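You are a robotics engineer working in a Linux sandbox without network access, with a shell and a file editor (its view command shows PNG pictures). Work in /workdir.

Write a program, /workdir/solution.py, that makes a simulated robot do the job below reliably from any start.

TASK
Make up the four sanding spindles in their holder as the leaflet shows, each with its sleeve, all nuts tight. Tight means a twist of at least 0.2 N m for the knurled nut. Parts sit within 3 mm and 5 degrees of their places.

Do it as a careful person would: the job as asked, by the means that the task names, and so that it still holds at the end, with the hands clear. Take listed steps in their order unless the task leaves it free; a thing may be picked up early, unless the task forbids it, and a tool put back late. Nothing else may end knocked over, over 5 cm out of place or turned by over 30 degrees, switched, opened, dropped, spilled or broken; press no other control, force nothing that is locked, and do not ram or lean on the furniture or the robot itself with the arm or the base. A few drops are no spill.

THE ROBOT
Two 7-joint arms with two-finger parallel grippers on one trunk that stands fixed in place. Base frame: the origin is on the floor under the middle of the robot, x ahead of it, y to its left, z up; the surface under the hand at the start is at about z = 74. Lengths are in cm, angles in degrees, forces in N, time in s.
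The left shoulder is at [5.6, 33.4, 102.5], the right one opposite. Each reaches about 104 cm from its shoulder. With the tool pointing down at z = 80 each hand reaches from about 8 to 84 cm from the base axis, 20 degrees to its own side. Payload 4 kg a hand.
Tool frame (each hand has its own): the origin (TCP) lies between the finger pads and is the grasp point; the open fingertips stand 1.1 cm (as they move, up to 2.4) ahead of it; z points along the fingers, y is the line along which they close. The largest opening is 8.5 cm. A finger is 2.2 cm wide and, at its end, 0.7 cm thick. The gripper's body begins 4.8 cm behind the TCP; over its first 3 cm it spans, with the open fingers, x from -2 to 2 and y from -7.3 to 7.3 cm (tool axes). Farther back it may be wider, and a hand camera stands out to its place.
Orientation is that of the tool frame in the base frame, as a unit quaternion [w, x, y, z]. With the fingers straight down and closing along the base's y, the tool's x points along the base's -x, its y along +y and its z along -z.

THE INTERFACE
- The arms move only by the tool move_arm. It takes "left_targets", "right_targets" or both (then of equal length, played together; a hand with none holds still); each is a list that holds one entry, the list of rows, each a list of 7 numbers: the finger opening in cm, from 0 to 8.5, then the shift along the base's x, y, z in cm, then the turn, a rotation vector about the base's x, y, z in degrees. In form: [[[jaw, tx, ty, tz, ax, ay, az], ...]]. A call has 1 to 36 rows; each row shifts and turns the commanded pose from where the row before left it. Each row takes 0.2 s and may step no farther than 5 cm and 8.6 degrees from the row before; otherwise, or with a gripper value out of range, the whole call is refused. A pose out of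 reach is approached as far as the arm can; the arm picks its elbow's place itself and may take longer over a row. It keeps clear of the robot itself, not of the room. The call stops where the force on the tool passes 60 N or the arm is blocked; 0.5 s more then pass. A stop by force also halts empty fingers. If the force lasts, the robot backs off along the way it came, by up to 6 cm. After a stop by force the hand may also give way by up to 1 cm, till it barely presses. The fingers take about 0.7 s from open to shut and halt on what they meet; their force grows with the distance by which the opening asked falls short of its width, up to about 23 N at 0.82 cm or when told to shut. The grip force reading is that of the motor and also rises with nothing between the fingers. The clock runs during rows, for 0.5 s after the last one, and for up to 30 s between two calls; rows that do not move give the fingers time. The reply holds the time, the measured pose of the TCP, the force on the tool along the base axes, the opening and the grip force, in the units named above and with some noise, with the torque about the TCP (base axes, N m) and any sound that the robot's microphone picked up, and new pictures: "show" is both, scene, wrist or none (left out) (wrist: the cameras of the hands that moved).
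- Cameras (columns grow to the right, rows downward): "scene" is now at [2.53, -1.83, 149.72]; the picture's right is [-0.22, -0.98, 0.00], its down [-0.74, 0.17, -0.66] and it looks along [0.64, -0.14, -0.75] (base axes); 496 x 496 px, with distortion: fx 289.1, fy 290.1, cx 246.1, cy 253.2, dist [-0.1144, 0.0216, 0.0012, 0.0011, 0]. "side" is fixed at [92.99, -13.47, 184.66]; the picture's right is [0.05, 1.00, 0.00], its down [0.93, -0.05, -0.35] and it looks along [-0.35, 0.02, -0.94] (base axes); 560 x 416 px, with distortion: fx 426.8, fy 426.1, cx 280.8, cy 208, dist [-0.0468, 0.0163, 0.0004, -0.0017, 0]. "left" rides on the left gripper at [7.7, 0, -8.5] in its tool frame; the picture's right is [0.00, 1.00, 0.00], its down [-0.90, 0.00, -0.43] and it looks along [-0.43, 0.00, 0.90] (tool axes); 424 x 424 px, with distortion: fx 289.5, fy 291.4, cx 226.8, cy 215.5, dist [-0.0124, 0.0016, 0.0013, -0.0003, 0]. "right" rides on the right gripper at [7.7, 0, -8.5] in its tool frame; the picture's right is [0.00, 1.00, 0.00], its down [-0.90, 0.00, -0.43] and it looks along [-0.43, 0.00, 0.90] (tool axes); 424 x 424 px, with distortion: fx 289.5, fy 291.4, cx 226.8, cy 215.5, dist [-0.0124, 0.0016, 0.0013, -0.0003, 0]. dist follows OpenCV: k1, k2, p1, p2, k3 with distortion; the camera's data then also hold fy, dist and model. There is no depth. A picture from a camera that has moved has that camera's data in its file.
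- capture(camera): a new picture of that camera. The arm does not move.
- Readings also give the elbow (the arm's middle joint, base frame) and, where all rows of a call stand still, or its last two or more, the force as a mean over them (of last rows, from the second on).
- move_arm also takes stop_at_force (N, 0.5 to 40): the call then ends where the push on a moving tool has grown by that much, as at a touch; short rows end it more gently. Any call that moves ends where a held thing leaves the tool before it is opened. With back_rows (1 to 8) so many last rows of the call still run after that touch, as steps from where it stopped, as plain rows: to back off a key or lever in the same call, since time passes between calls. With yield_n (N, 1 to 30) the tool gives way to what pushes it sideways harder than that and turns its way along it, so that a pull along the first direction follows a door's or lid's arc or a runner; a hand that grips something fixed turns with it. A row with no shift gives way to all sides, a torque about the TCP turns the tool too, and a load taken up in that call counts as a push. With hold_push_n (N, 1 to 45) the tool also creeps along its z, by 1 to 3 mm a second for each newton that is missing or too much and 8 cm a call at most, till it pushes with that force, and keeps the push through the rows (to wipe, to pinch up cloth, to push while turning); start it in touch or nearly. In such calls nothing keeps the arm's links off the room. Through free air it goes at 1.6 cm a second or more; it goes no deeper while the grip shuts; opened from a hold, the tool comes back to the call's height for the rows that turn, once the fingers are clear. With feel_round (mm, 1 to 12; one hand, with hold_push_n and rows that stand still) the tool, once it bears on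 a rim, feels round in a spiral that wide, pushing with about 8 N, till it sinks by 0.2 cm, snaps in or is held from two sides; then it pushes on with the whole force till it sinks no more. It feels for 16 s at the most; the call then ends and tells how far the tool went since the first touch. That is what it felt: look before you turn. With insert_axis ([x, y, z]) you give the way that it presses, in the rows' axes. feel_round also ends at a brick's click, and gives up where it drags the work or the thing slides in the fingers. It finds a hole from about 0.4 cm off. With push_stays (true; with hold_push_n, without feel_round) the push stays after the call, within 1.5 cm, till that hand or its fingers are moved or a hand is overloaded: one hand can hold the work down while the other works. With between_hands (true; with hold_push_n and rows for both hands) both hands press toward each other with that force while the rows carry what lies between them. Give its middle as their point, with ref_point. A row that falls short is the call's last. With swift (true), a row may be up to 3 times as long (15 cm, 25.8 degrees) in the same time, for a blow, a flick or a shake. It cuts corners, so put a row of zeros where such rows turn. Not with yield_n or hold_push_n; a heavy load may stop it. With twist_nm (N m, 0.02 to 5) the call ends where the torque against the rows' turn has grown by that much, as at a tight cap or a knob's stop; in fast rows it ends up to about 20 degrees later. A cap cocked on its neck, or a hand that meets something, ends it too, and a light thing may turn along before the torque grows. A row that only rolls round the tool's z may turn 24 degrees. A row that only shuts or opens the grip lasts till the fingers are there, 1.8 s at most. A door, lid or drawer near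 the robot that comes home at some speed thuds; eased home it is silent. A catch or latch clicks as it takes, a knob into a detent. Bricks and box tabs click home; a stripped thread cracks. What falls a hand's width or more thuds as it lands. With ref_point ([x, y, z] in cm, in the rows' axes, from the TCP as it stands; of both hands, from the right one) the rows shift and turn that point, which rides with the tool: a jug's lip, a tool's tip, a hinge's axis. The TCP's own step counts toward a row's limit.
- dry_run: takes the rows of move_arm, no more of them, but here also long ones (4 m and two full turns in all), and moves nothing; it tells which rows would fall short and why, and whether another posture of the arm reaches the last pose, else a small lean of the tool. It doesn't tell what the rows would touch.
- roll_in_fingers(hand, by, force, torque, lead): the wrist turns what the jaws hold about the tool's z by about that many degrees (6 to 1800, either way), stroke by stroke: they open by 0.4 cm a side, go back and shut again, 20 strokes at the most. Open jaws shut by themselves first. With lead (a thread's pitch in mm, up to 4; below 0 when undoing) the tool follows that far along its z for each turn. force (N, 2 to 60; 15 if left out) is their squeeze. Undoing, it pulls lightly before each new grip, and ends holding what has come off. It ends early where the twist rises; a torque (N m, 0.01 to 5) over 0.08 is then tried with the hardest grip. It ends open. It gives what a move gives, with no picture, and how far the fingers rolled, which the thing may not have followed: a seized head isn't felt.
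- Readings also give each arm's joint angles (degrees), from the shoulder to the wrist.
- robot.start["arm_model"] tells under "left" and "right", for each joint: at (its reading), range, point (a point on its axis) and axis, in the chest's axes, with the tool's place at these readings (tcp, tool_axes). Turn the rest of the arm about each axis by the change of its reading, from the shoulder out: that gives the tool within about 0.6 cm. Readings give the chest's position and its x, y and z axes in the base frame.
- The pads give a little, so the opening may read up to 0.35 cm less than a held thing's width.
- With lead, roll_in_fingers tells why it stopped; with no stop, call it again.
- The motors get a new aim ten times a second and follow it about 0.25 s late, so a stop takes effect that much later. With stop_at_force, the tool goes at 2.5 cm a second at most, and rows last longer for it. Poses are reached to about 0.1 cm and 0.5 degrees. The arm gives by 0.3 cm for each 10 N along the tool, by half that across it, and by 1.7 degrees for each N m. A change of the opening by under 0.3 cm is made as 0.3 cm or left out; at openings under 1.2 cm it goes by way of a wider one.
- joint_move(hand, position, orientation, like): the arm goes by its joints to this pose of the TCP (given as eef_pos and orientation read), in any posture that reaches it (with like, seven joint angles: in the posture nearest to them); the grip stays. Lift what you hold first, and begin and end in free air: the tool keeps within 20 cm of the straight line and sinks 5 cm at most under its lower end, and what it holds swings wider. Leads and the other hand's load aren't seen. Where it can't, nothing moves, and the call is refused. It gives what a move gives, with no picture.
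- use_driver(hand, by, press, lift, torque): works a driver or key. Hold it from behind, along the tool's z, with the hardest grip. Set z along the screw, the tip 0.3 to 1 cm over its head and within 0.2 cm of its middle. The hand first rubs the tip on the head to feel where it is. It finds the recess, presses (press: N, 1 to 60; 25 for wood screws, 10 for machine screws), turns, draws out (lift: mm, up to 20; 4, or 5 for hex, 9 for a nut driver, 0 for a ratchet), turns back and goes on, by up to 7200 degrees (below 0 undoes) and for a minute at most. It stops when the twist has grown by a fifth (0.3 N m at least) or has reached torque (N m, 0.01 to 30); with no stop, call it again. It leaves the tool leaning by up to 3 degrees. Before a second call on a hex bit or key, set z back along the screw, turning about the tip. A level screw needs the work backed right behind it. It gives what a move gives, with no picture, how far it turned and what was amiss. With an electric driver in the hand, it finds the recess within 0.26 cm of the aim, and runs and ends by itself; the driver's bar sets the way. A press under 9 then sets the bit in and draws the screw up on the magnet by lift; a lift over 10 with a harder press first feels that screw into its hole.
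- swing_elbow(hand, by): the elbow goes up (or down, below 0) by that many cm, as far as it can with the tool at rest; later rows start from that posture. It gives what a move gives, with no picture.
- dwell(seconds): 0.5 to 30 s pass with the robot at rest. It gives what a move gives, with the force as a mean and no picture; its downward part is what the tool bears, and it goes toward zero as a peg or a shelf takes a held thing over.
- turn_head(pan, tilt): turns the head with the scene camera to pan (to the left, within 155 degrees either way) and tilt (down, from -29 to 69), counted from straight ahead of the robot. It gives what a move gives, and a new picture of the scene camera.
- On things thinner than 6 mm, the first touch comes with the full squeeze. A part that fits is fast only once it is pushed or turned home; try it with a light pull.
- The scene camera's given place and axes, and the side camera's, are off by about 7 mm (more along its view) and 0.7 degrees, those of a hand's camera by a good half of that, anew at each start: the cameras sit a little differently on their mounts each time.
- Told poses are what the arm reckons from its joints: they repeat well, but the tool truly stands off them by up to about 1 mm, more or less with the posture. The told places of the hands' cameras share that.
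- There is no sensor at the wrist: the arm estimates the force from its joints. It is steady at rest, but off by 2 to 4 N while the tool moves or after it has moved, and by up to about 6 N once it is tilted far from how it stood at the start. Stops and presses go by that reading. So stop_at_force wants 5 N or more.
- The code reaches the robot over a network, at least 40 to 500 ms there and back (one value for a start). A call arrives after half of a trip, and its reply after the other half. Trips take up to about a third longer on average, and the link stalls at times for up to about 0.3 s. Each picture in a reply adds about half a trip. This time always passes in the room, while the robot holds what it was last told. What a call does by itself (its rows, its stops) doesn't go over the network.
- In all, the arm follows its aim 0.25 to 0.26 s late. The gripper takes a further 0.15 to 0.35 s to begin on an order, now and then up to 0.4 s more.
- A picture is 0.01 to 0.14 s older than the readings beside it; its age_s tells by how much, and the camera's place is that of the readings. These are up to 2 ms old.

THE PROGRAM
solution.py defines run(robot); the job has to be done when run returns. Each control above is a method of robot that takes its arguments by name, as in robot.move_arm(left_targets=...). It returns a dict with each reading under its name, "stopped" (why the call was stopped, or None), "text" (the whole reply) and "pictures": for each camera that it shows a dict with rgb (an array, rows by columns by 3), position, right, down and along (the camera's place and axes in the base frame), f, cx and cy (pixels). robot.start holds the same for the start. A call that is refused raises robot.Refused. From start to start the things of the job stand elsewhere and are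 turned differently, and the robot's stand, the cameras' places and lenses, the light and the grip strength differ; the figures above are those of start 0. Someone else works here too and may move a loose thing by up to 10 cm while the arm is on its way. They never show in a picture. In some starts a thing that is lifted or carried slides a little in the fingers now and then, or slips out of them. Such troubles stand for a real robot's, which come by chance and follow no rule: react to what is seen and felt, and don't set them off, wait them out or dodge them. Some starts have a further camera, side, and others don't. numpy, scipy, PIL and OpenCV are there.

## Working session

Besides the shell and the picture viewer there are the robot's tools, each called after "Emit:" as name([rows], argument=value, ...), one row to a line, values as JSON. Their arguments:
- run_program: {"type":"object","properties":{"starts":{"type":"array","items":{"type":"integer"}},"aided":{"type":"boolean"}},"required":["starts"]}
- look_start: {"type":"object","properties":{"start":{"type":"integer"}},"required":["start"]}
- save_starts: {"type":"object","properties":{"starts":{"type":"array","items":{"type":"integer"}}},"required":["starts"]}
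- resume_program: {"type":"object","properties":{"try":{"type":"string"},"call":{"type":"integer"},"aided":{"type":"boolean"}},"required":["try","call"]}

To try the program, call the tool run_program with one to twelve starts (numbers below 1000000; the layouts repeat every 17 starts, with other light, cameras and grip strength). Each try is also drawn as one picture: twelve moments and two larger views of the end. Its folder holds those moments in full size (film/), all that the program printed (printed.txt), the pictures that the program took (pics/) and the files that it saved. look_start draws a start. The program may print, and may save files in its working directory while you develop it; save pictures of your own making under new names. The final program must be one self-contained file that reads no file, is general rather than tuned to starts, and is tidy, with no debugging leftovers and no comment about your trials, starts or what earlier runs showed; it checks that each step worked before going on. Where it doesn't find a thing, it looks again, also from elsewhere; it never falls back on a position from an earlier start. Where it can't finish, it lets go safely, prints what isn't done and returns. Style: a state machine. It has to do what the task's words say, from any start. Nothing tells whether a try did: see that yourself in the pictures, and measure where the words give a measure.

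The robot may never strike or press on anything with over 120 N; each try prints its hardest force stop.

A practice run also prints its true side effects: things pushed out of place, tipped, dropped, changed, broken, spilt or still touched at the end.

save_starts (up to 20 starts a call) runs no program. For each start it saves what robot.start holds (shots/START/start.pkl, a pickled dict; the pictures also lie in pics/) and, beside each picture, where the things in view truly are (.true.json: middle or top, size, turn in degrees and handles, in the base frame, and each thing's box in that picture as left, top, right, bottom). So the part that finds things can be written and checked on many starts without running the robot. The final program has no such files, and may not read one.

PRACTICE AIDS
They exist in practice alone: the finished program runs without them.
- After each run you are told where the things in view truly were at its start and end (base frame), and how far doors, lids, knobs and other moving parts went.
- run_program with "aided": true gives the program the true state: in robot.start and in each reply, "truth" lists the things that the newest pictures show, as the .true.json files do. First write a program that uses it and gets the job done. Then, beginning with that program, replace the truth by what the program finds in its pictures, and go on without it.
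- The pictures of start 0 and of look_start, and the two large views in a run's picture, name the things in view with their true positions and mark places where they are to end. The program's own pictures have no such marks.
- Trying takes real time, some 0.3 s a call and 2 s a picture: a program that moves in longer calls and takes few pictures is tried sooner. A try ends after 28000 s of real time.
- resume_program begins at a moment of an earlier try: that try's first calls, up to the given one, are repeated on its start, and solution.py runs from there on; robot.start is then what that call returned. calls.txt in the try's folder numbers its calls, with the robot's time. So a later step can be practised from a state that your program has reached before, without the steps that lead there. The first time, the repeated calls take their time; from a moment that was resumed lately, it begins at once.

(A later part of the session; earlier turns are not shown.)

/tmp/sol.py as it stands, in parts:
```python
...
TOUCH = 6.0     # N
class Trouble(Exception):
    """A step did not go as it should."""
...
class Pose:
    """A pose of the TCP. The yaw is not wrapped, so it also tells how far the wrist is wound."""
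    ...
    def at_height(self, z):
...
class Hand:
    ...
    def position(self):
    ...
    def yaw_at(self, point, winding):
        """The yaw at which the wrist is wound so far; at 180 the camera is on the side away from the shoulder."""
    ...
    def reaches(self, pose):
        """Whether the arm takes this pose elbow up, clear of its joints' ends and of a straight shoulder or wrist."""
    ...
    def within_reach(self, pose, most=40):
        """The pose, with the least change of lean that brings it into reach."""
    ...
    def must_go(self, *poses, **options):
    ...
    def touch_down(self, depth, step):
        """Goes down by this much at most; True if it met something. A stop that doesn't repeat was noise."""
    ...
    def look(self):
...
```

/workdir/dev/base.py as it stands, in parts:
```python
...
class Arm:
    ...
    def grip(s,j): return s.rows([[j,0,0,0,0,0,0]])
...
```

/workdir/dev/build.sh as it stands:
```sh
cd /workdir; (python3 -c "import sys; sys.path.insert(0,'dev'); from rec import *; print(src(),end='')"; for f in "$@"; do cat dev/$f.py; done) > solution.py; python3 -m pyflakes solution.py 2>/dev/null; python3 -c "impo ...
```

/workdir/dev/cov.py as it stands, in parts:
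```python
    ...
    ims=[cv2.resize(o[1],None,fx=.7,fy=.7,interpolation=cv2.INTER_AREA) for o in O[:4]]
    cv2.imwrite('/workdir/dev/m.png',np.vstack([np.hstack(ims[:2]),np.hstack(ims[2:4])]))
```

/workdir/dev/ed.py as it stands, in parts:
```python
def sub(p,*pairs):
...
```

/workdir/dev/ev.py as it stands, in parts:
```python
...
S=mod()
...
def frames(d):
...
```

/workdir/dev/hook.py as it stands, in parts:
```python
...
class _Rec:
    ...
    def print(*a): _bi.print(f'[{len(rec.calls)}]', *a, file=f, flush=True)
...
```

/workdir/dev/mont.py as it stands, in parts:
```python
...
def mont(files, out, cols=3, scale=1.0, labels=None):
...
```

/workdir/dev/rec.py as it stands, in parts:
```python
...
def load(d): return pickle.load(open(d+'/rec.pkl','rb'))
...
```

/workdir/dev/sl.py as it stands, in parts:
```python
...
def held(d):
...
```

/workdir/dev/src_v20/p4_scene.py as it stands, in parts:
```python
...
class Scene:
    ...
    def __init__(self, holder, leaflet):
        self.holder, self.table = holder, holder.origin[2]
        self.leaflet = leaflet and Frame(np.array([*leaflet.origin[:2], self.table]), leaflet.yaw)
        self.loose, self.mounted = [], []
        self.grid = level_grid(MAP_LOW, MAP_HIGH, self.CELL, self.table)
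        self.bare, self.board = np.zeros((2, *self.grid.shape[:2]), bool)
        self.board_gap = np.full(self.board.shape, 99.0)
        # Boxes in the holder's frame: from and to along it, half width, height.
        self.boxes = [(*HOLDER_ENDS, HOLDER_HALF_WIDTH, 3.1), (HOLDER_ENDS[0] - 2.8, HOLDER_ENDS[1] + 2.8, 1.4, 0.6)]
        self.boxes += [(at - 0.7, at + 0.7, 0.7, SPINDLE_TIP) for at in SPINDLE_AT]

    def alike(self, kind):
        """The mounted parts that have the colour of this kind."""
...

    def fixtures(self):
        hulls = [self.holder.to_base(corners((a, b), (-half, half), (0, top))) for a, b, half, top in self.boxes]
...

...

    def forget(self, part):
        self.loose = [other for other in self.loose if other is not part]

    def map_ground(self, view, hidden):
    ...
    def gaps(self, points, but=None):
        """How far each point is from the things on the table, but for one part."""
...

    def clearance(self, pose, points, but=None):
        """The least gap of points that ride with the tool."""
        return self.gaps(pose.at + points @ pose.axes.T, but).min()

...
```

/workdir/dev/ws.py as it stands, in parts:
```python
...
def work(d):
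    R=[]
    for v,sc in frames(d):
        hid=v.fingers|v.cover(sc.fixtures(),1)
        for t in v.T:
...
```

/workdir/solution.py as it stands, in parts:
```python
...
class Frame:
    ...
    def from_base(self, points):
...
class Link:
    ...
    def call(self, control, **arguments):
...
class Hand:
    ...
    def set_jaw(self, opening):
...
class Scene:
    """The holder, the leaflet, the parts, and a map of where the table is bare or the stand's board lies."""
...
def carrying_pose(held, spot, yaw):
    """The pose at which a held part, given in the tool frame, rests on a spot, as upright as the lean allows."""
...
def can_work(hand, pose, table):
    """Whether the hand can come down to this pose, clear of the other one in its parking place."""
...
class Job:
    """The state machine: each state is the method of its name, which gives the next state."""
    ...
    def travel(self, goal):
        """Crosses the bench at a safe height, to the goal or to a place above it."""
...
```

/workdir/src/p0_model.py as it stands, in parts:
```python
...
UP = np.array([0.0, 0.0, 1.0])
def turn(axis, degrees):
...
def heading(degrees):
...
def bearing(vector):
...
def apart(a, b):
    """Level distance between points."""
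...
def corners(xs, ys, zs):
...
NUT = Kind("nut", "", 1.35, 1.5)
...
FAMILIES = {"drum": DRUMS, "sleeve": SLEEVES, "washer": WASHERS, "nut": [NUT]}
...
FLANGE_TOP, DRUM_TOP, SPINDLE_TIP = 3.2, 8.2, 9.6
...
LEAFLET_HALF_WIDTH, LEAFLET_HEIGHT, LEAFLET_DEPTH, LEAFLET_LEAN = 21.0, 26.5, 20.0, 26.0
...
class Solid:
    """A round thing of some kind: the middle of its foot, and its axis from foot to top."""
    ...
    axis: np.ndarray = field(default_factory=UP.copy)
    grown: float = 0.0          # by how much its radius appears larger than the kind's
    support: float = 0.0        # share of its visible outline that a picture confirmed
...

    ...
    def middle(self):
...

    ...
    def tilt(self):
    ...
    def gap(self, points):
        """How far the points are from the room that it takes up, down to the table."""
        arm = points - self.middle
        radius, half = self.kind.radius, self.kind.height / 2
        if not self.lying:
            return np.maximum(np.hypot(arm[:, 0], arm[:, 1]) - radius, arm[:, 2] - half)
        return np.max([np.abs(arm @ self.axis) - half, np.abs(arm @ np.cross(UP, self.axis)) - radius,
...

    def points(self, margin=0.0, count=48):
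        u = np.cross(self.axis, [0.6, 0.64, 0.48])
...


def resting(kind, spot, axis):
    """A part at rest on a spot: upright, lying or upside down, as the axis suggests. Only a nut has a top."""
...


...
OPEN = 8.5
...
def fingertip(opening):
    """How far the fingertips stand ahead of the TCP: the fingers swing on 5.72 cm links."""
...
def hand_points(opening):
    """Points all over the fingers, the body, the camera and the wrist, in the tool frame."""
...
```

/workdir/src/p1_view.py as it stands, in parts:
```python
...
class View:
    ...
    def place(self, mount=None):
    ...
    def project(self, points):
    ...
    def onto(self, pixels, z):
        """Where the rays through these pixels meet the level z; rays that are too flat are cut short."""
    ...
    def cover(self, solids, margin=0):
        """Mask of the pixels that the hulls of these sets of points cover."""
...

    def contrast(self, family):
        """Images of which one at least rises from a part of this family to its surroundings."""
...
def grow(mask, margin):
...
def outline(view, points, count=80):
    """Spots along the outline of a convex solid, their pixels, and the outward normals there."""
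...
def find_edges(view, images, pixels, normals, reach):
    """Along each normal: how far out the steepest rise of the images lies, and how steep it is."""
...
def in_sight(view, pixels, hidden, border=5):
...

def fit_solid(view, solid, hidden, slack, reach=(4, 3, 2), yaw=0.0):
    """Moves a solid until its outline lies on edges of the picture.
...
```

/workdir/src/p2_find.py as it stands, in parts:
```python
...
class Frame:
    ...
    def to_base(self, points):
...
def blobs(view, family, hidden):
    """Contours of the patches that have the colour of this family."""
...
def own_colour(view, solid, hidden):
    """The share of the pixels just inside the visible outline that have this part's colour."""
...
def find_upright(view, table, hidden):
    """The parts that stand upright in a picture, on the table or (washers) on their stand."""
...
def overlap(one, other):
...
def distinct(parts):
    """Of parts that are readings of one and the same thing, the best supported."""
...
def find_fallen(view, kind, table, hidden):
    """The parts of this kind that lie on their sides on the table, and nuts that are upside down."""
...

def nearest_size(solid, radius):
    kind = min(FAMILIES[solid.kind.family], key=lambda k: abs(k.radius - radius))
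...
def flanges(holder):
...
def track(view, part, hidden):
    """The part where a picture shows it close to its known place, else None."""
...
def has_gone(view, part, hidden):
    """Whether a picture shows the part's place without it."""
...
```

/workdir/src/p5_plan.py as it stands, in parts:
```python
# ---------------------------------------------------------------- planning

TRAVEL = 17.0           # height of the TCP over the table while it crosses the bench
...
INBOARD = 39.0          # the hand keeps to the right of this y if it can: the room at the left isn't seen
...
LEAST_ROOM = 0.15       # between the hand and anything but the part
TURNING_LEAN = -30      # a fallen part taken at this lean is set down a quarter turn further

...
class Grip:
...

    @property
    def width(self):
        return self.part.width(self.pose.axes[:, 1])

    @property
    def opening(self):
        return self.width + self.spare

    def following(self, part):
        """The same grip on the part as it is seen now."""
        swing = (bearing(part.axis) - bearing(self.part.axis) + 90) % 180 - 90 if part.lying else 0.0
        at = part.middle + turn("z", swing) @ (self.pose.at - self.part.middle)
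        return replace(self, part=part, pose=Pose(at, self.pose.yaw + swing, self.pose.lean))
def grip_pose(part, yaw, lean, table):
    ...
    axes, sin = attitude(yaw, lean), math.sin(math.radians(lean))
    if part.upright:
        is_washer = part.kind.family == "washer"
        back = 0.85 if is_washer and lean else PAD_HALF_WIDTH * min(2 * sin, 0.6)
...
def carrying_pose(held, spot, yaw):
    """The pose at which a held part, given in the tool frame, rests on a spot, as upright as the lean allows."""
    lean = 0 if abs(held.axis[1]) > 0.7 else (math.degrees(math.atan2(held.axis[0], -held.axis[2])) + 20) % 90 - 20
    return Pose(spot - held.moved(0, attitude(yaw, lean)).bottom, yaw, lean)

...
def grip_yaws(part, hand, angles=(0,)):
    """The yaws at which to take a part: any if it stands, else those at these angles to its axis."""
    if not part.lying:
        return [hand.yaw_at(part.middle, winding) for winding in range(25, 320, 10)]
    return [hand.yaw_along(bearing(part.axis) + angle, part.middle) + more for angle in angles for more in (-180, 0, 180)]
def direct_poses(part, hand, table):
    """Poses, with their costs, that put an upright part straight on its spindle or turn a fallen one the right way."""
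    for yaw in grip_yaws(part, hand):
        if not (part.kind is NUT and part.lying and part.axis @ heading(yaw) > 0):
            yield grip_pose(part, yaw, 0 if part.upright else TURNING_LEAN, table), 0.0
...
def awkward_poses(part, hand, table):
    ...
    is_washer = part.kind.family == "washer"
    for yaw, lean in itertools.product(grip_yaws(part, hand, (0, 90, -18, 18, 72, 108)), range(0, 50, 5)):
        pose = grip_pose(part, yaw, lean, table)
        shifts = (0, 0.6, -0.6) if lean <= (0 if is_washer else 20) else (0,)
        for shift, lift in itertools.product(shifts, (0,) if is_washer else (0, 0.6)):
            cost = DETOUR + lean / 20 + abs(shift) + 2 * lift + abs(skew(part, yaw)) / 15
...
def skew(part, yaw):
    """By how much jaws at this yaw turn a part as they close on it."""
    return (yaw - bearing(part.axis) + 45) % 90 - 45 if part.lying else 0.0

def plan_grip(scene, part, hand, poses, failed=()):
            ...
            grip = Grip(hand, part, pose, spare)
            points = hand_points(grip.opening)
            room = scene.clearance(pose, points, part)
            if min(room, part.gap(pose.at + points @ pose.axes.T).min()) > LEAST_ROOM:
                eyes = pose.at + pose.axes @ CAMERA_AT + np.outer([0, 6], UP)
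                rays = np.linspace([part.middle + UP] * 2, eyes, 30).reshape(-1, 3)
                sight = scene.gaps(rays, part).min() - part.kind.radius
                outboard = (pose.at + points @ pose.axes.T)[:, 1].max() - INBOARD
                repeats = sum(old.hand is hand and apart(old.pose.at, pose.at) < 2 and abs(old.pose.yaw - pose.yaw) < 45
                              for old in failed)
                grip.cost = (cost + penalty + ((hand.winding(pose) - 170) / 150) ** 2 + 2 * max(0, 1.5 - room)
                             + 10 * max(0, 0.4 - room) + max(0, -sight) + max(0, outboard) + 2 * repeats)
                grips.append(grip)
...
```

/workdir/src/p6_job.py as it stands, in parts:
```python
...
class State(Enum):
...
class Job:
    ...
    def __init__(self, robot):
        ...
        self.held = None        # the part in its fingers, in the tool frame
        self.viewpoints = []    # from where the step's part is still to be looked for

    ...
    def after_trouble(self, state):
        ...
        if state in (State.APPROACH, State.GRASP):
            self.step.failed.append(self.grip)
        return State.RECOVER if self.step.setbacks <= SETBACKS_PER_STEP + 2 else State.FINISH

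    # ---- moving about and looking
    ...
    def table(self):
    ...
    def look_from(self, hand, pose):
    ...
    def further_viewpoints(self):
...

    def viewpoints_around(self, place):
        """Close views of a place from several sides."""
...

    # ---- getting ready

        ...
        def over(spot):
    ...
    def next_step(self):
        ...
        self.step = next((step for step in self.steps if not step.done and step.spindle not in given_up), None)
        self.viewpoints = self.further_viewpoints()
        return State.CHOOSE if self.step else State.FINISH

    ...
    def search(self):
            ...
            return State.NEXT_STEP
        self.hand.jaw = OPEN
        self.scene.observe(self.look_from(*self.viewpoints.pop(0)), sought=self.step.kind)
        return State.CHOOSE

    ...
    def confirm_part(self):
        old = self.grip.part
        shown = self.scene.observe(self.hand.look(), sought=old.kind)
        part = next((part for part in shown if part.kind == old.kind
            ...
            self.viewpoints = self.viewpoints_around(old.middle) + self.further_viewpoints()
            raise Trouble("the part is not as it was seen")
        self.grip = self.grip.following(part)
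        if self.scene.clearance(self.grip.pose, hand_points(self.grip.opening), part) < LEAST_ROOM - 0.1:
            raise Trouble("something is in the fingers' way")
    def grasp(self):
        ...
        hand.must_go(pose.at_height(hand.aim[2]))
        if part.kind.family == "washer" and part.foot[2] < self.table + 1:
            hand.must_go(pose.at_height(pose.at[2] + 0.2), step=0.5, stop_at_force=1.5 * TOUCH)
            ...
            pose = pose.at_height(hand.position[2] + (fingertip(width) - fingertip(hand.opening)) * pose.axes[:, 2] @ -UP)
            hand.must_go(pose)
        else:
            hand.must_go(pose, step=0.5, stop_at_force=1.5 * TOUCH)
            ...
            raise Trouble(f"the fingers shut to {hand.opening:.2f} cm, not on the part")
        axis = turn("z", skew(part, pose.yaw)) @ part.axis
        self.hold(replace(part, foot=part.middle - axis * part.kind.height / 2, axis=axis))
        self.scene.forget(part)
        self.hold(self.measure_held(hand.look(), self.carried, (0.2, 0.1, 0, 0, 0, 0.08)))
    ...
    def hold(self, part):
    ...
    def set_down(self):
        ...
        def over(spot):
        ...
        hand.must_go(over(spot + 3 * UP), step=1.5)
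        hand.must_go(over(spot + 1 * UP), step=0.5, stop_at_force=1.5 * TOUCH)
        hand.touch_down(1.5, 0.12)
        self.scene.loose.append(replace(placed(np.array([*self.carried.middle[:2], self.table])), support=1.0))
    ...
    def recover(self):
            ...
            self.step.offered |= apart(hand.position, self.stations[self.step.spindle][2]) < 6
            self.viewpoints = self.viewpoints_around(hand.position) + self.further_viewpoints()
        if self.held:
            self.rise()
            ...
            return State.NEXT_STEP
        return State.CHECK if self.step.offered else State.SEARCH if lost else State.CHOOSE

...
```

```bash
cd /workdir; rm -rf dev/src_v22; cp -r src dev/src_v22; cat > /tmp/e.py <<'E'
import sys; sys.path.insert(0,'/workdir/dev')
from ed import sub
sub('p0_model.py',
('''    grown: float = 0.0 ''','''    propped: bool = False       # it leans on something or lies on top of it
    grown: float = 0.0 '''),
(('''    @property
    def half_height''','''    @property
    def bottom'''),'''    @property
    def slope(self):
        """The sine of its tilt."""
        return math.hypot(*self.axis[:2])

    @property
    def half_height(self):
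        """How high its middle is over its lowest point."""
        return self.kind.radius * self.slope + self.kind.height / 2 * abs(self.axis[2])

'''),
(('''        if not self.lying:
            return np.maximum(np.hypot''','''    def points('''),'''        if self.slope < 0.1:
            return np.maximum(np.hypot(arm[:, 0], arm[:, 1]) - radius, arm[:, 2] - half)
        return np.maximum(np.linalg.norm(np.cross(arm, self.axis), axis=1) - radius, np.abs(arm @ self.axis) - half)

'''),
('''is from the room that it takes up, down to the table."""''' if False else '''"""How far the points are from the room that it takes up, down to the table."""''','''"""How far the points are from it, or from the column under it if it stands."""'''),
(('def resting(','# -------------------------------'),'''def centred(kind, middle, axis, **more):
    return Solid(kind, middle - axis * kind.height / 2, axis, **more)


def resting(kind, spot, axis):
    """A part at rest on a spot: upright, lying or upside down, as the axis suggests. Only a nut has a top."""
    if abs(axis[2]) < 0.7 and kind.family != "washer":
        return centred(kind, spot + kind.radius * UP, heading(bearing(axis)))
    return Solid(kind, spot + kind.height * UP, -UP) if kind is NUT and axis[2] < 0 else Solid(kind, spot)


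'''))
sub('p1_view.py',
(('def fit_solid(',None),'''def edge_terms(view, hidden, solid, reach, axes, hinges):
    """For spots along a solid's outline: whether they are in sight and have an edge near, how far out it lies,
    and how far they move out as the solid is shifted along the axes, tilted about the hinges or grown."""
    if solid.kind is NUT and not solid.upright:
        hidden = hidden | grow(view.brass, 1)
    spots, pixels, normals = outline(view, solid.points())
    seen = in_sight(view, pixels, hidden)
    offset, steepness = find_edges(view, view.contrast(solid.kind.family), pixels, normals, reach)
    arm = spots - solid.middle
    radial = arm - np.outer(arm @ solid.axis, solid.axis)
    radial /= np.linalg.norm(radial, axis=1, keepdims=True) + 1e-9
    motions = [*axes.T, np.cross(hinges[0], arm), np.cross(hinges[1], arm), radial]
    jacobian = np.column_stack([((view.project(spots + 1e-3 * m) - pixels) * normals).sum(1) * 1e3 for m in motions])
    return seen, seen & (steepness > 3), offset, jacobian


def fit_solid(view, solid, hidden, slack, reach=(4, 3, 2), yaw=0.0, also=()):
    """Moves a solid until its outline lies on edges of the picture, and `also` of others (view, hidden).

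    `slack` tells how far x, y, z, the tilts about x and y, and the radius may be off at the outset;
    x points along `yaw`. With x along a lying solid, the first tilt is its turn on the table.
    """
    slack = np.array(slack, float) * [1, 1, 1, math.radians(1), math.radians(1), 1]
    axes = turn("z", yaw)
    hinges = np.array([np.cross(axes[:, 1], solid.axis), axes[:, 1]])
    change, fitted = np.zeros(6), solid
    for width in reach:
        terms = [edge_terms(*sight, fitted, width, axes, hinges) for sight in [(view, hidden), *also]]
        seen, found, offset, jacobian = map(np.array, zip(*terms))
        if found.sum(1).min() < 8:
            return replace(solid, support=0.0, visible=seen.mean(1).min())
        jacobian = jacobian * slack
        wanted, rest = offset + jacobian @ change, offset
        for spread in np.geomspace(width, 0.6, 8):
            weighted = (jacobian * (found / (1 + (rest / spread) ** 2) ** 2)[..., None]).reshape(-1, 6).T
            change = np.linalg.solve(weighted @ jacobian.reshape(-1, 6) + np.eye(6), weighted @ wanted.ravel())
            rest = wanted - jacobian @ change
        moved = change * slack
        axis = Rotation.from_rotvec(moved[3:5] @ hinges).apply(solid.axis)
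        fitted = centred(solid.kind, solid.middle + axes @ moved[:3], axis, propped=solid.propped,
                         grown=solid.grown + moved[5], visible=seen.mean(1).min(),
                         support=((found & (np.abs(rest) < 1.2)).sum(1) / seen.sum(1)).min())
    return fitted
'''),
('''    def contrast(self, family):''','''    @functools.lru_cache(8)
    def contrast(self, family):'''))
sub('p2_find.py',
('''def nearest_size(''','''def crossings(sight, other, kind, table):
    """The points at which blobs of this kind's colour and size in two pictures (view, hidden) can be one thing."""
    boxes = [[cv2.minAreaRect(contour) for contour in blobs(view, kind.family, hidden)] for view, hidden in (sight, other)]
    for (centre, sides, _), (other_centre, _, _) in itertools.product(*boxes):
        ray = np.linspace(sight[0].onto(centre, table)[0], sight[0].onto(centre, table + 12)[0], 120)
        miss = np.linalg.norm(other[0].project(ray) - other_centre, axis=1)
        point = ray[miss.argmin()]
        pixel = (point - sight[0].eye) @ sight[0].axes[:, 2] / sight[0].focus[0]
        if miss.min() * pixel < 1.0 and 0.6 < max(sides) * pixel / max(2 * kind.radius, kind.height) < 1.7:
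            yield point


def find_propped(sight, others, kind, table, known):
    """Parts of this kind at any height and tilt, where this picture (view, hidden) and one of the others show them."""
    view, hidden = sight
    axes = [UP] + [turn("yz", [tilt, yaw]) @ UP for tilt in (30, 60, 90) for yaw in range(0, 180 if tilt == 90 else 360, 45)]
    found = []
    for other in others:
        guesses = [centred(kind, point, axis, propped=True) for point in crossings(sight, other, kind, table) for axis in axes]
        for part in guesses + known:
            for reach in ((8, 6, 4), (3, 2)):
                part = fit_solid(view, replace(part, grown=0.0), hidden, (0.5, 0.5, 0.5, 15, 15, 0.04), reach,
                                 bearing(part.axis), [other])
            if (part.support > 0.7 and part.visible > 0.55 and abs(part.grown) < 0.15 and part.bottom[2] > table - 0.6
                    and min(own_colour(view, part, hidden), own_colour(other[0], part, other[1])) > 0.3):
                found.append(part)
    return distinct(found)


def agree(one, other):
    """Whether two readings of a part are much the same."""
    return (one.kind == other.kind and apart(one.middle, other.middle) < 1.5 and abs(one.axis @ other.axis) > 0.97
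            and abs(one.middle[2] - other.middle[2]) < 0.6)


def nearest_size('''))
sub('p4_scene.py',
('''        self.loose, self.mounted = [], []
''','''        self.loose, self.mounted = [], []
        self.sights = []        # the pictures of a search, each with what is to be left out of it
'''),
(('    def fixtures(','    def forget('),'''    def fixtures(self, lowest=0.0):
        """The hulls of the leaflet, and of those boxes of the holder that are higher than this."""
        hulls = [self.holder.to_base(corners((a, b), (-half, half), (0, top))) for a, b, half, top in self.boxes if top > lowest]
        if self.leaflet:
            span = (-LEAFLET_HALF_WIDTH, LEAFLET_HALF_WIDTH)
            ridge = LEAFLET_HEIGHT * math.tan(math.radians(LEAFLET_LEAN))
            hulls.append(self.leaflet.to_base(np.r_[corners((0, LEAFLET_DEPTH), span, (0,)),
                                                    corners((ridge,), span, (LEAFLET_HEIGHT,))]))
        return hulls

    def observe(self, view, held=None, sought=None, searching=False):
        """Takes in a picture; gives the loose parts that it shows.

        Those of the sought kind are found even if fallen, and in a search even if propped up.
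        """
        blind = view.fingers | view.cover([held.points(0.4)] if held else [])
        hidden = blind | view.cover(self.fixtures() + [part.points(0.1) for part in self.mounted], 1)
        shown = find_upright(view, self.table, hidden)
        if sought and sought.family != "washer":
            sure = view.cover([part.points() for part in shown if part.support > 0.9], 2)
            shown += find_fallen(view, sought, self.table, hidden | sure)
        unseen = []
        for part in self.loose:
            rivals = [new for new in shown if overlap(part, new)]
            if any(abs(new.tilt - part.tilt) < 45 for new in rivals):
                continue
            if again := track(view, part, blind) or track(view, part, hidden):
                shown.append(again)
            elif not rivals and not has_gone(view, part, hidden):
                unseen.append(part)
        shown = distinct(shown)
        for part in self.propped_parts(view, sought) if searching else ():
            if not any(agree(part, other) and not other.propped for other in shown):
                shown = [other for other in shown if not overlap(part, other)] + [part]
                unseen = [other for other in unseen if not overlap(part, other)]
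        self.loose = shown + unseen
        self.map_ground(view, hidden | view.cover([part.points(0.2) for part in self.loose]))
        return shown

    def propped_parts(self, view, kind):
        decoys = self.fixtures(FLANGE_TOP) + self.alike(kind)
        if kind.family == "washer":
            decoys += [flange.points() for flange in flanges(self.holder)]
        self.sights = self.sights[-2:] + [(view, view.fingers | view.cover(decoys, 1))]
        known = [part for part in self.loose if part.propped and part.kind == kind]
        return find_propped(self.sights[-1], self.sights[:-1], kind, self.table, known)

'''))
sub('p5_plan.py',
('''TURNING_LEAN =''','''FEELING = 0.5           # over this last stretch the fingers feel their way down to a part that is propped up
TURNING_LEAN ='''),
('''    def following(self, part):''','''    @property
    def points(self):
        """Points all over the hand, as far down as it goes without feeling its way."""
        return self.pose.at + FEELING * self.part.propped * UP + hand_points(self.opening) @ self.pose.axes.T

    def following(self, part):'''),
('''% 180 - 90 if part.lying else 0.0
        at =''','''% 180 - 90 if self.part.slope > 0.1 else 0.0
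        at ='''),
('''    if part.upright:
        is_washer''','''    if part.propped:
        back, tips = 0.0, part.middle + 0.4 * axes[:, 2]
    elif part.upright:
        is_washer'''),
(('''    lean = 0 if abs(held.axis[1])''','''    return Pose(spot - held'''),'''    lean = 0 if abs(held.axis[1]) > 0.7 else math.degrees(math.atan2(held.axis[0], -held.axis[2]))
    lean = np.clip((lean + 90) % 180 - 90, -20, 45) if held.kind.family == "washer" else (lean + 20) % 90 - 20
'''),
('''    if not part.lying:
        return [hand.yaw_at''','''    if part.slope < 0.1:
        return [hand.yaw_at'''),
('''    for yaw in grip_yaws(part, hand):
        if not (part.kind is NUT and part.lying and''','''    for yaw in grip_yaws(part, hand):
        if not (part.propped or part.kind is NUT and part.lying and'''),
('''    for yaw, lean in itertools.product(grip_yaws(part, hand, (0, 90, -18, 18, 72, 108)), range(0, 50, 5)):
''','''    angles = (0, -18, 18) + ((90, 72, 108) if part.slope > 0.97 and not is_washer else ())
    lifts = (0,) if is_washer or part.propped or part.kind.radius < 1.2 else (0, 0.6)
    for yaw, lean in itertools.product(grip_yaws(part, hand, angles), range(0, 50, 5)):
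'''),
('itertools.product(shifts, (0,) if is_washer else (0, 0.6))','itertools.product(shifts, lifts)'),
('% 90 - 45 if part.lying else 0.0','% 90 - 45 if part.slope > 0.1 else 0.0'),
('''            points = hand_points(grip.opening)
            room = scene.clearance(pose, points, part)
            if min(room, part.gap(pose.at + points @ pose.axes.T).min()) > LEAST_ROOM:
''','''            points = grip.points
            room = scene.gaps(points, part).min()
            if min(room, part.gap(points).min()) > LEAST_ROOM:
'''),
('''                outboard = (pose.at + points @ pose.axes.T)[:, 1].max() - INBOARD
''',''),
('max(0, outboard) + 2 * repeats','max(0, points[:, 1].max() - INBOARD) + 2 * repeats'))
sub('p4_scene.py',('''    def clearance(self, pose, points, but=None):''','''    def clearance(self, pose, points):'''),('@ pose.axes.T, but).min()','@ pose.axes.T).min()'))
sub('p6_job.py',
('''        self.viewpoints = []    # from where the step's part is still to be looked for''','''        self.viewpoints = []    # from where the step's part is still to be looked for, in groups'''),
(('''    def viewpoints_around(''','''    # ---- getting ready'''),'''    def plan_search(self, place=None):
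        """Lines up the views of a search: first close ones from several sides of a place, if one is given."""
        self.scene.sights, self.viewpoints = [], [[viewpoint] for viewpoint in self.further_viewpoints()]
        if place is not None:
            hand = min((self.left, self.right), key=lambda hand: apart(hand.shoulder, place))
            at = np.array([*place[:2], self.table + TRAVEL + 5])
            poses = [hand.within_reach(Pose(at, hand.yaw_at(at, winding), 10)) for winding in (250, 180, 110)]
            self.viewpoints.insert(0, [(hand, pose) for pose in poses
                                       if hand.reaches(pose) and self.scene.clearance(pose, hand_points(OPEN)) > 1])

'''),
('''        self.viewpoints = self.further_viewpoints()
        return State.CHOOSE if self.step''','''        self.plan_search()
        return State.CHOOSE if self.step'''),
('''        self.hand.jaw = OPEN
        self.scene.observe(self.look_from(*self.viewpoints.pop(0)), sought=self.step.kind)
''','''        for hand, pose in self.viewpoints.pop(0):
            hand.jaw = OPEN
            self.scene.observe(self.look_from(hand, pose), sought=self.step.kind, searching=True)
'''),
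(('''        shown = self.scene.observe(self.hand.look(), sought=old.kind)''','''            raise Trouble("the part is not as it was seen")'''),'''        shown = self.scene.observe(self.hand.look(), sought=old.kind, searching=old.propped)
        part = next((part for part in shown if agree(part, old) and part.propped == old.propped
                     and (part.axis @ old.axis > 0 or old.kind is not NUT or old.propped)), None)
        if part is None:
            self.scene.forget(old)
'''),
('''self.scene.clearance(self.grip.pose, hand_points(self.grip.opening), part) < LEAST_ROOM - 0.1''','''self.scene.gaps(self.grip.points, part).min() < LEAST_ROOM - 0.1'''),
(('''        if part.kind.family == "washer" and part.foot[2]''','''            hand.must_go(pose)
        else:'''),'''        if part.propped or part.kind.family == "washer" and part.foot[2] < self.table + 1:
            advance = (fingertip(width) - fingertip(hand.opening)) * pose.axes[:, 2] @ -UP
            hand.must_go(pose.at_height(pose.at[2] + FEELING), step=0.5, stop_at_force=1.5 * TOUCH)
            if not hand.touch_down(FEELING + (advance if part.propped else 1.0), 0.08) and not part.propped:
                raise Trouble("the table is not to be felt")
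            pose = pose.at_height(hand.position[2] + advance)
'''),
('''        axis = turn("z", skew(part, pose.yaw)) @ part.axis
        self.hold(replace(part, foot=part.middle - axis * part.kind.height / 2, axis=axis))
''','''        self.hold(centred(part.kind, part.middle, turn("z", skew(part, pose.yaw)) @ part.axis))
'''),
('''        self.viewpoints = self.further_viewpoints()
        direct = (part.upright and hand''','''        self.plan_search()
        direct = (part.upright and not part.propped and hand'''),
('''        hand.must_go(over(spot + 1 * UP), step=0.5, stop_at_force=1.5 * TOUCH)
        hand.touch_down(1.5, 0.12)''','''        hand.must_go(over(spot + 1.5 * UP), step=0.5, stop_at_force=1.5 * TOUCH)
        hand.touch_down(2.0, 0.12)'''),
('''            self.step.failed.append(self.grip)
''','''            self.step.failed.append(self.grip)
            self.plan_search(self.grip.part.middle)
'''),
('''            self.viewpoints = self.viewpoints_around(hand.position) + self.further_viewpoints()
''','''            self.plan_search(hand.position)
'''),
('''        return State.CHECK if self.step.offered else State.SEARCH if lost else State.CHOOSE''','''        if self.step.offered:
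            return State.CHECK
        return State.SEARCH if lost or len(self.step.failed) > 1 else State.CHOOSE'''))
E
python3 /tmp/e.py; sh dev/build.sh trace hook
cat > dev/replay.py <<'E'


# ---- development: the first calls are answered from an earlier try's record
class _Replay:
    def __init__(s, robot, path, n):
        s._r = robot; s.start, s.old = _pk.load(open(path + '/rec.pkl', 'rb')); s.n = n; s.i = 0; s.Refused = robot.Refused
    def __getattr__(s, name):
        def g(**kw):
            s.i += 1
            if s.i > s.n: return getattr(s._r, name)(**kw)
            assert s.old[s.i - 1][0] == name, (s.i, name, s.old[s.i - 1][:2])
            return s.old[s.i - 1][2]
        return g
_run2 = run
def run(robot): _run2(_Replay(robot, *_REPLAY))
E
cat > dev/pp.py <<'E'
# pp.py run_start kindname call,call,... : propped finder over a series of captures
from ev import *
import time
r,s=sys.argv[1].split('_'); d=f'/workdir/runs/{int(r):03d}_start{s}'; K=next(k for f in S.FAMILIES.values() for k in f if str(k)==sys.argv[2]); ns=list(map(int,sys.argv[3].split(','))); sc0=None; ims=[];lab=[]
for v,sc in frames(d):
    if v.i not in ns: continue
    sc0=sc0 or sc; t=time.time(); sh=[p for p in sc0.observe(v,sought=K,searching=True) if p.kind==K]
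    print(v.i,'%.1fs'%(time.time()-t),[f'{p.middle} t{p.tilt:.0f} y{S.bearing(p.axis):.0f} P{p.propped:d} s{p.support:.2f} v{p.visible:.2f} g{p.grown:.2f}' for p in sh],[(T.t['centre'],T.t['tilt']) for T in v.T if T.kind==K and T.where=='loose'])
    im=v.rgb[...,::-1].astype(np.uint8).copy()
    for p in sh: cv2.polylines(im,[cv2.convexHull(np.int32(v.project(p.points(.15))))],True,(0,0,255) if p.propped else (0,255,0))
    ims.append(im); lab.append(str(v.i))
mont(ims,'/workdir/dev/m.png',4,.9,lab)
E
sed -i 's/v.cover(sc.fixtures(),1)/v.cover(sc.fixtures()+[m.points(.1) for m in sc.mounted],1)/' dev/*.py
cd dev; python3 pp.py 22_57 'large washer' 414,418,424,426,429,432,437,440,443,457
```

```text
1782 solution.py
414 0.0s [] [([56.9, 22.1, 76.6], 40)]
418 0.4s ['[56.88 22.02 76.39] t39 y-79 P1 s0.97 v1.00 g0.02'] [([56.9, 22.1, 76.6], 40)]
424 0.7s ['[56.86 22.03 76.43] t40 y-79 P1 s0.99 v1.00 g0.01'] [([56.9, 22.1, 76.6], 40)]
426 0.7s ['[56.85 22.05 76.53] t40 y-80 P1 s1.00 v1.00 g0.01'] [([56.9, 22.1, 76.6], 40)]
429 1.0s ['[56.84 22.03 76.56] t40 y-79 P1 s1.00 v1.00 g0.02'] [([56.9, 22.1, 76.6], 40)]
432 0.7s ['[56.89 22.03 76.68] t40 y-79 P1 s1.00 v1.00 g-0.00'] [([56.9, 22.1, 76.6], 40)]
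437 0.8s ['[56.83 22.03 76.53] t41 y-79 P1 s1.00 v1.00 g0.02'] [([56.9, 22.1, 76.6], 40)]
440 0.8s ['[56.87 22.02 76.6 ] t40 y-79 P1 s0.99 v1.00 g0.00'] [([56.9, 22.1, 76.6], 40)]
443 0.7s ['[56.82 22.07 76.36] t41 y-80 P1 s1.00 v1.00 g0.03'] [([56.9, 22.1, 76.6], 40)]
457 0.7s ['[56.87 22.07 76.58] t40 y-80 P1 s1.00 v1.00 g0.00'] [([56.9, 22.1, 76.6], 40)]
```

```bash
cd /workdir; cat > dev/exp6.py <<'E'


# ---- experiment: drop parts on purpose over the stand or the holder
import random as _rd
_init = Job.__init__
def _i(self, robot):
    _init(self, robot); _rd.seed(int(robot.start['left_eef_pos'][0] * 100) + _SEED)
    self.steps = _STEPS(self.steps)
Job.__init__ = _i
_al = Job.align
def _align(self):
    st = self.step; st.n = getattr(st, 'n', 0) + 1; hand = self.hand; sc = self.scene
    if st.n > _DROPS.get(st.kind.family, 0): return _al(self)
    for _ in range(200):
        if st.kind.family in ('washer', 'nut') and _rd.random() < _STAND and sc.board.any():
            B = sc.grid[sc.board]; spot = B[_rd.randrange(len(B))] + [_rd.uniform(-1.5, 1.5), _rd.uniform(-1.5, 1.5), _rd.uniform(5, 10)]
        else:
            spot = sc.holder.to_base([_rd.uniform(-3, 28), _rd.uniform(-5.5, 5.5), _rd.uniform(10.5, 14)])
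        pose = carrying_pose(self.held, spot, hand.yaw_at(spot, _rd.choice([120, 180, 220])))
        if can_work(hand, pose, self.table) and sc.clearance(pose, hand_points(OPEN)) > 1: break
    self.travel(pose); hand.must_go(pose); hand.set_jaw(hand.opening + 2); st.setbacks = 0; st.failed.clear()
    r = self.link.call('dwell', seconds=1.5); r = self.link.robot.capture(camera=hand.name)
    T = [t for t in r.get('truth') or [] if all(w in t['name'] for w in str(st.kind).split()) and not any(apart(t['centre'], m.foot) < .5 and m.kind == st.kind for m in sc.mounted)]
    T = min(T, key=lambda t: apart(t['centre'], spot), default=None)
    raise Trouble(f'DROP over {sc.holder.from_base(spot).round(1)} -> ' + (f"{sc.holder.from_base(T['centre']).round(1)} tilt {T['tilt']}" if T else 'unseen'))
_align.__name__ = 'align'
Job.align = _align
E
cat >> dev/trace.py <<'E'

_obs = Scene.observe
def _observe(self, view, held=None, sought=None, searching=False):
    r = _obs(self, view, held, sought, searching)
    if sought: print('   sees', [f'{p.middle} t{p.tilt:.0f} y{bearing(p.axis):.0f}{" P" * p.propped} s{p.support:.2f}' for p in r if p.kind == sought])
    return r
Scene.observe = _observe
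E
sh dev/build.sh trace hook exp6; cat >> solution.py <<'E'
_SEED = 1; _STAND = 0.65; _DROPS = {'washer': 3, 'nut': 2}
_STEPS = lambda s: s
E
```

```text
1816 solution.py
```

Emit:
run_program(starts=[57,51,53,58], aided=true)

```text
start 57: the program ran to its end; ended at 3151 s after 1632 calls; force stops 0; side effects: sp nut1 on the floor; picture: runs/023_start57/film.png
truly, at the start (base frame, cm): thin sanding sleeve middle [59.3, -1.0, 76.5], turned 144.0 degrees; small sanding sleeve middle [49.8, -39.2, 76.5], turned -177.0 degrees; small rubber drum middle [71.2, -61.7, 76.5], turned 110.0 degrees; small washer middle [59.8, 16.8, 76.3], turned -63.0 degrees; medium sanding sleeve middle [70.8, -15.7, 76.5], turned -25.0 degrees; medium rubber drum middle [50.1, -25.2, 76.5], turned -42.0 degrees; medium washer middle [62.5, 11.7, 76.3], turned -63.0 degrees; large sanding sleeve middle [59.3, -47.5, 76.5], turned -119.0 degrees; large rubber drum middle [80.8, -34.6, 76.5], turned 105.0 degrees; large washer middle [57.0, 22.4, 76.3], turned -63.0 degrees; knurled nut middle [51.1, -12.7, 74.7], turned -155.0 degrees; knurled nut middle [48.9, -5.1, 74.7], turned -27.0 degrees; knurled nut middle [36.5, -0.2, 74.7], turned -180.0 degrees; knurled nut middle [77.1, 25.8, 74.7], turned -160.0 degrees; washer stand middle [60.8, 14.9, 75.4], turned -63.0 degrees
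truly, at the end (base frame, cm): thin sanding sleeve middle [62.8, -7.0, 79.7], turned 149.0 degrees; small sanding sleeve middle [62.9, -13.9, 79.7], turned -96.0 degrees; small rubber drum middle [62.8, -14.0, 79.7], turned -163.0 degrees; small washer middle [62.8, -13.9, 82.3], turned 179.0 degrees; medium sanding sleeve middle [62.8, -21.9, 79.7], turned 53.0 degrees; medium rubber drum middle [62.8, -21.9, 79.7], turned 24.0 degrees; medium washer middle [62.8, -21.9, 82.3], turned 131.0 degrees; large sanding sleeve middle [62.8, -30.9, 79.7], turned -31.0 degrees; large rubber drum middle [62.8, -30.8, 79.7], turned 169.0 degrees; large washer middle [61.9, -27.4, 79.2], turned 44.0 degrees; knurled nut middle [62.8, -7.0, 83.0], turned -135.0 degrees; knurled nut middle [44.4, -123.0, 1.4], turned 86.0 degrees; knurled nut middle [59.9, -26.6, 79.6], turned -136.0 degrees; knurled nut middle [59.3, -26.3, 77.5], turned -166.0 degrees; washer stand middle [60.8, 14.9, 75.4], turned -63.0 degrees

start 51: the program ran to its end; ended at 2739 s after 1390 calls; force stops 0; side effects: none; picture: runs/023_start51/film.png
truly, at the start (base frame, cm): thin sanding sleeve middle [52.8, -11.8, 76.5], turned 155.0 degrees; small sanding sleeve middle [63.2, -38.7, 76.5], turned -38.0 degrees; small rubber drum middle [55.6, -63.7, 76.5], turned -25.0 degrees; small washer middle [64.1, 24.6, 76.3], turned -92.0 degrees; medium sanding sleeve middle [73.1, -28.2, 76.5], turned 171.0 degrees; medium rubber drum middle [68.9, -62.1, 76.5], turned -44.0 degrees; medium washer middle [63.9, 18.8, 76.3], turned -92.0 degrees; large sanding sleeve middle [48.2, -26.0, 76.5], turned -55.0 degrees; large rubber drum middle [73.1, -36.4, 76.5], turned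 -57.0 degrees; large washer middle [64.3, 30.9, 76.3], turned -92.0 degrees; knurled nut middle [72.0, -20.8, 74.7], turned -12.0 degrees; knurled nut middle [78.3, 15.3, 74.7], turned 112.0 degrees; knurled nut middle [52.6, 29.6, 74.7], turned 155.0 degrees; knurled nut middle [44.9, 3.3, 74.7], turned 26.0 degrees; washer stand middle [64.0, 22.4, 75.4], turned -92.0 degrees
truly, at the end (base frame, cm): thin sanding sleeve middle [62.8, -2.0, 79.7], turned -161.0 degrees; small sanding sleeve middle [62.8, -8.9, 79.7], turned 40.0 degrees; small rubber drum middle [62.8, -8.9, 79.7], turned 85.0 degrees; small washer middle [64.9, -1.4, 76.9], turned -11.0 degrees; medium sanding sleeve middle [62.8, -17.0, 79.7], turned -124.0 degrees; medium rubber drum middle [62.8, -17.0, 79.7], turned 121.0 degrees; medium washer middle [62.8, -16.9, 82.3], turned 62.0 degrees; large sanding sleeve middle [62.9, -25.8, 79.7], turned 10.0 degrees; large rubber drum middle [62.8, -25.8, 79.7], turned 11.0 degrees; large washer middle [62.5, -11.3, 79.1], turned -9.0 degrees; knurled nut middle [62.8, -2.0, 82.9], turned -23.0 degrees; knurled nut middle [62.8, -17.0, 83.2], turned 98.0 degrees; knurled nut middle [62.6, -20.6, 77.5], turned 26.0 degrees; knurled nut middle [60.6, -5.4, 77.5], turned 17.0 degrees; washer stand middle [64.0, 22.4, 75.4], turned -92.0 degrees

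start 53: the program ran to its end; ended at 3306 s after 1818 calls; force stops 0; side effects: none; picture: runs/023_start53/film.png
truly, at the start (base frame, cm): thin sanding sleeve middle [63.1, 16.5, 76.5], turned 164.0 degrees; small sanding sleeve middle [72.0, -60.8, 76.5], turned 137.0 degrees; small rubber drum middle [61.3, -55.8, 76.5], turned -83.0 degrees; small washer middle [52.4, 21.2, 76.3], turned -98.0 degrees; medium sanding sleeve middle [34.2, -28.5, 76.5], turned 112.0 degrees; medium rubber drum middle [50.4, -61.0, 76.5], turned 3.0 degrees; medium washer middle [51.6, 15.5, 76.3], turned -98.0 degrees; large sanding sleeve middle [44.5, -19.9, 76.5], turned -70.0 degrees; large rubber drum middle [57.3, -40.5, 76.5], turned 19.0 degrees; large washer middle [53.3, 27.4, 76.3], turned -98.0 degrees; knurled nut middle [32.2, -7.1, 74.7], turned -83.0 degrees; knurled nut middle [59.2, -0.2, 74.7], turned 133.0 degrees; knurled nut middle [64.6, -1.2, 74.7], turned 114.0 degrees; knurled nut middle [33.0, 12.8, 74.7], turned 24.0 degrees; washer stand middle [52.1, 19.0, 75.4], turned -98.0 degrees
truly, at the end (base frame, cm): thin sanding sleeve middle [52.8, -7.0, 79.7], turned -176.0 degrees; small sanding sleeve middle [52.8, -14.0, 79.7], turned -131.0 degrees; small rubber drum middle [52.8, -14.0, 79.7], turned 13.0 degrees; small washer middle [52.8, -13.9, 82.3], turned 90.0 degrees; medium sanding sleeve middle [52.8, -21.9, 79.7], turned -180.0 degrees; medium rubber drum middle [52.8, -22.0, 79.7], turned 111.0 degrees; medium washer middle [52.8, -22.0, 82.3], turned -115.0 degrees; large sanding sleeve middle [52.8, -30.8, 79.7], turned 7.0 degrees; large rubber drum middle [52.8, -30.8, 79.7], turned 151.0 degrees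; large washer middle [52.8, -30.8, 82.3], turned 174.0 degrees; knurled nut middle [52.8, -7.0, 82.9], turned -112.0 degrees; knurled nut middle [52.8, -14.0, 83.2], turned 38.0 degrees; knurled nut middle [68.2, -36.2, 74.7], turned 37.0 degrees; knurled nut middle [50.8, -25.0, 77.5], turned 137.0 degrees; washer stand middle [51.6, 18.6, 75.4], turned -102.0 degrees

start 58: the program ran to its end; ended at 3646 s after 2071 calls; force stops 0; side effects: sp nut1 on the floor; picture: runs/023_start58/film.png
truly, at the start (base frame, cm): thin sanding sleeve middle [53.8, -20.5, 76.5], turned 160.0 degrees; small sanding sleeve middle [42.1, -34.0, 76.5], turned -92.0 degrees; small rubber drum middle [53.4, -47.0, 76.5], turned -136.0 degrees; small washer middle [66.0, 10.1, 76.3], turned -93.0 degrees; medium sanding sleeve middle [51.1, -61.3, 76.5], turned -33.0 degrees; medium rubber drum middle [57.1, -72.2, 76.5], turned 152.0 degrees; medium washer middle [65.8, 4.3, 76.3], turned -93.0 degrees; large sanding sleeve middle [71.6, -20.1, 76.5], turned 163.0 degrees; large rubber drum middle [75.6, -46.7, 76.5], turned 171.0 degrees; large washer middle [66.3, 16.4, 76.3], turned -93.0 degrees; knurled nut middle [76.1, -11.0, 74.7], turned 91.0 degrees; knurled nut middle [50.8, 10.9, 74.7], turned 58.0 degrees; knurled nut middle [72.7, 6.2, 74.7], turned -160.0 degrees; knurled nut middle [76.5, -2.8, 74.7], turned -114.0 degrees; washer stand middle [65.9, 7.9, 75.4], turned -93.0 degrees
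truly, at the end (base frame, cm): thin sanding sleeve middle [62.8, -12.0, 79.7], turned -144.0 degrees; small sanding sleeve middle [62.8, -19.0, 79.7], turned -15.0 degrees; small rubber drum middle [62.8, -19.0, 79.7], turned -46.0 degrees; small washer middle [57.1, -34.0, 74.1], turned -140.0 degrees; medium sanding sleeve middle [62.8, -26.9, 79.7], turned 74.0 degrees; medium rubber drum middle [62.8, -27.0, 79.7], turned -98.0 degrees; medium washer middle [62.8, -26.9, 82.3], turned -154.0 degrees; large sanding sleeve middle [62.8, -35.8, 79.7], turned -134.0 degrees; large rubber drum middle [62.8, -35.8, 79.7], turned -116.0 degrees; large washer middle [62.8, -35.7, 82.3], turned 25.0 degrees; knurled nut middle [62.8, -12.0, 82.9], turned 30.0 degrees; knurled nut middle [12.8, 23.6, 0.7], turned 133.0 degrees; knurled nut middle [62.8, -27.0, 83.2], turned 164.0 degrees; knurled nut middle [62.6, -31.1, 78.2], turned 91.0 degrees; washer stand middle [66.1, 7.9, 75.4], turned -92.0 degrees
```

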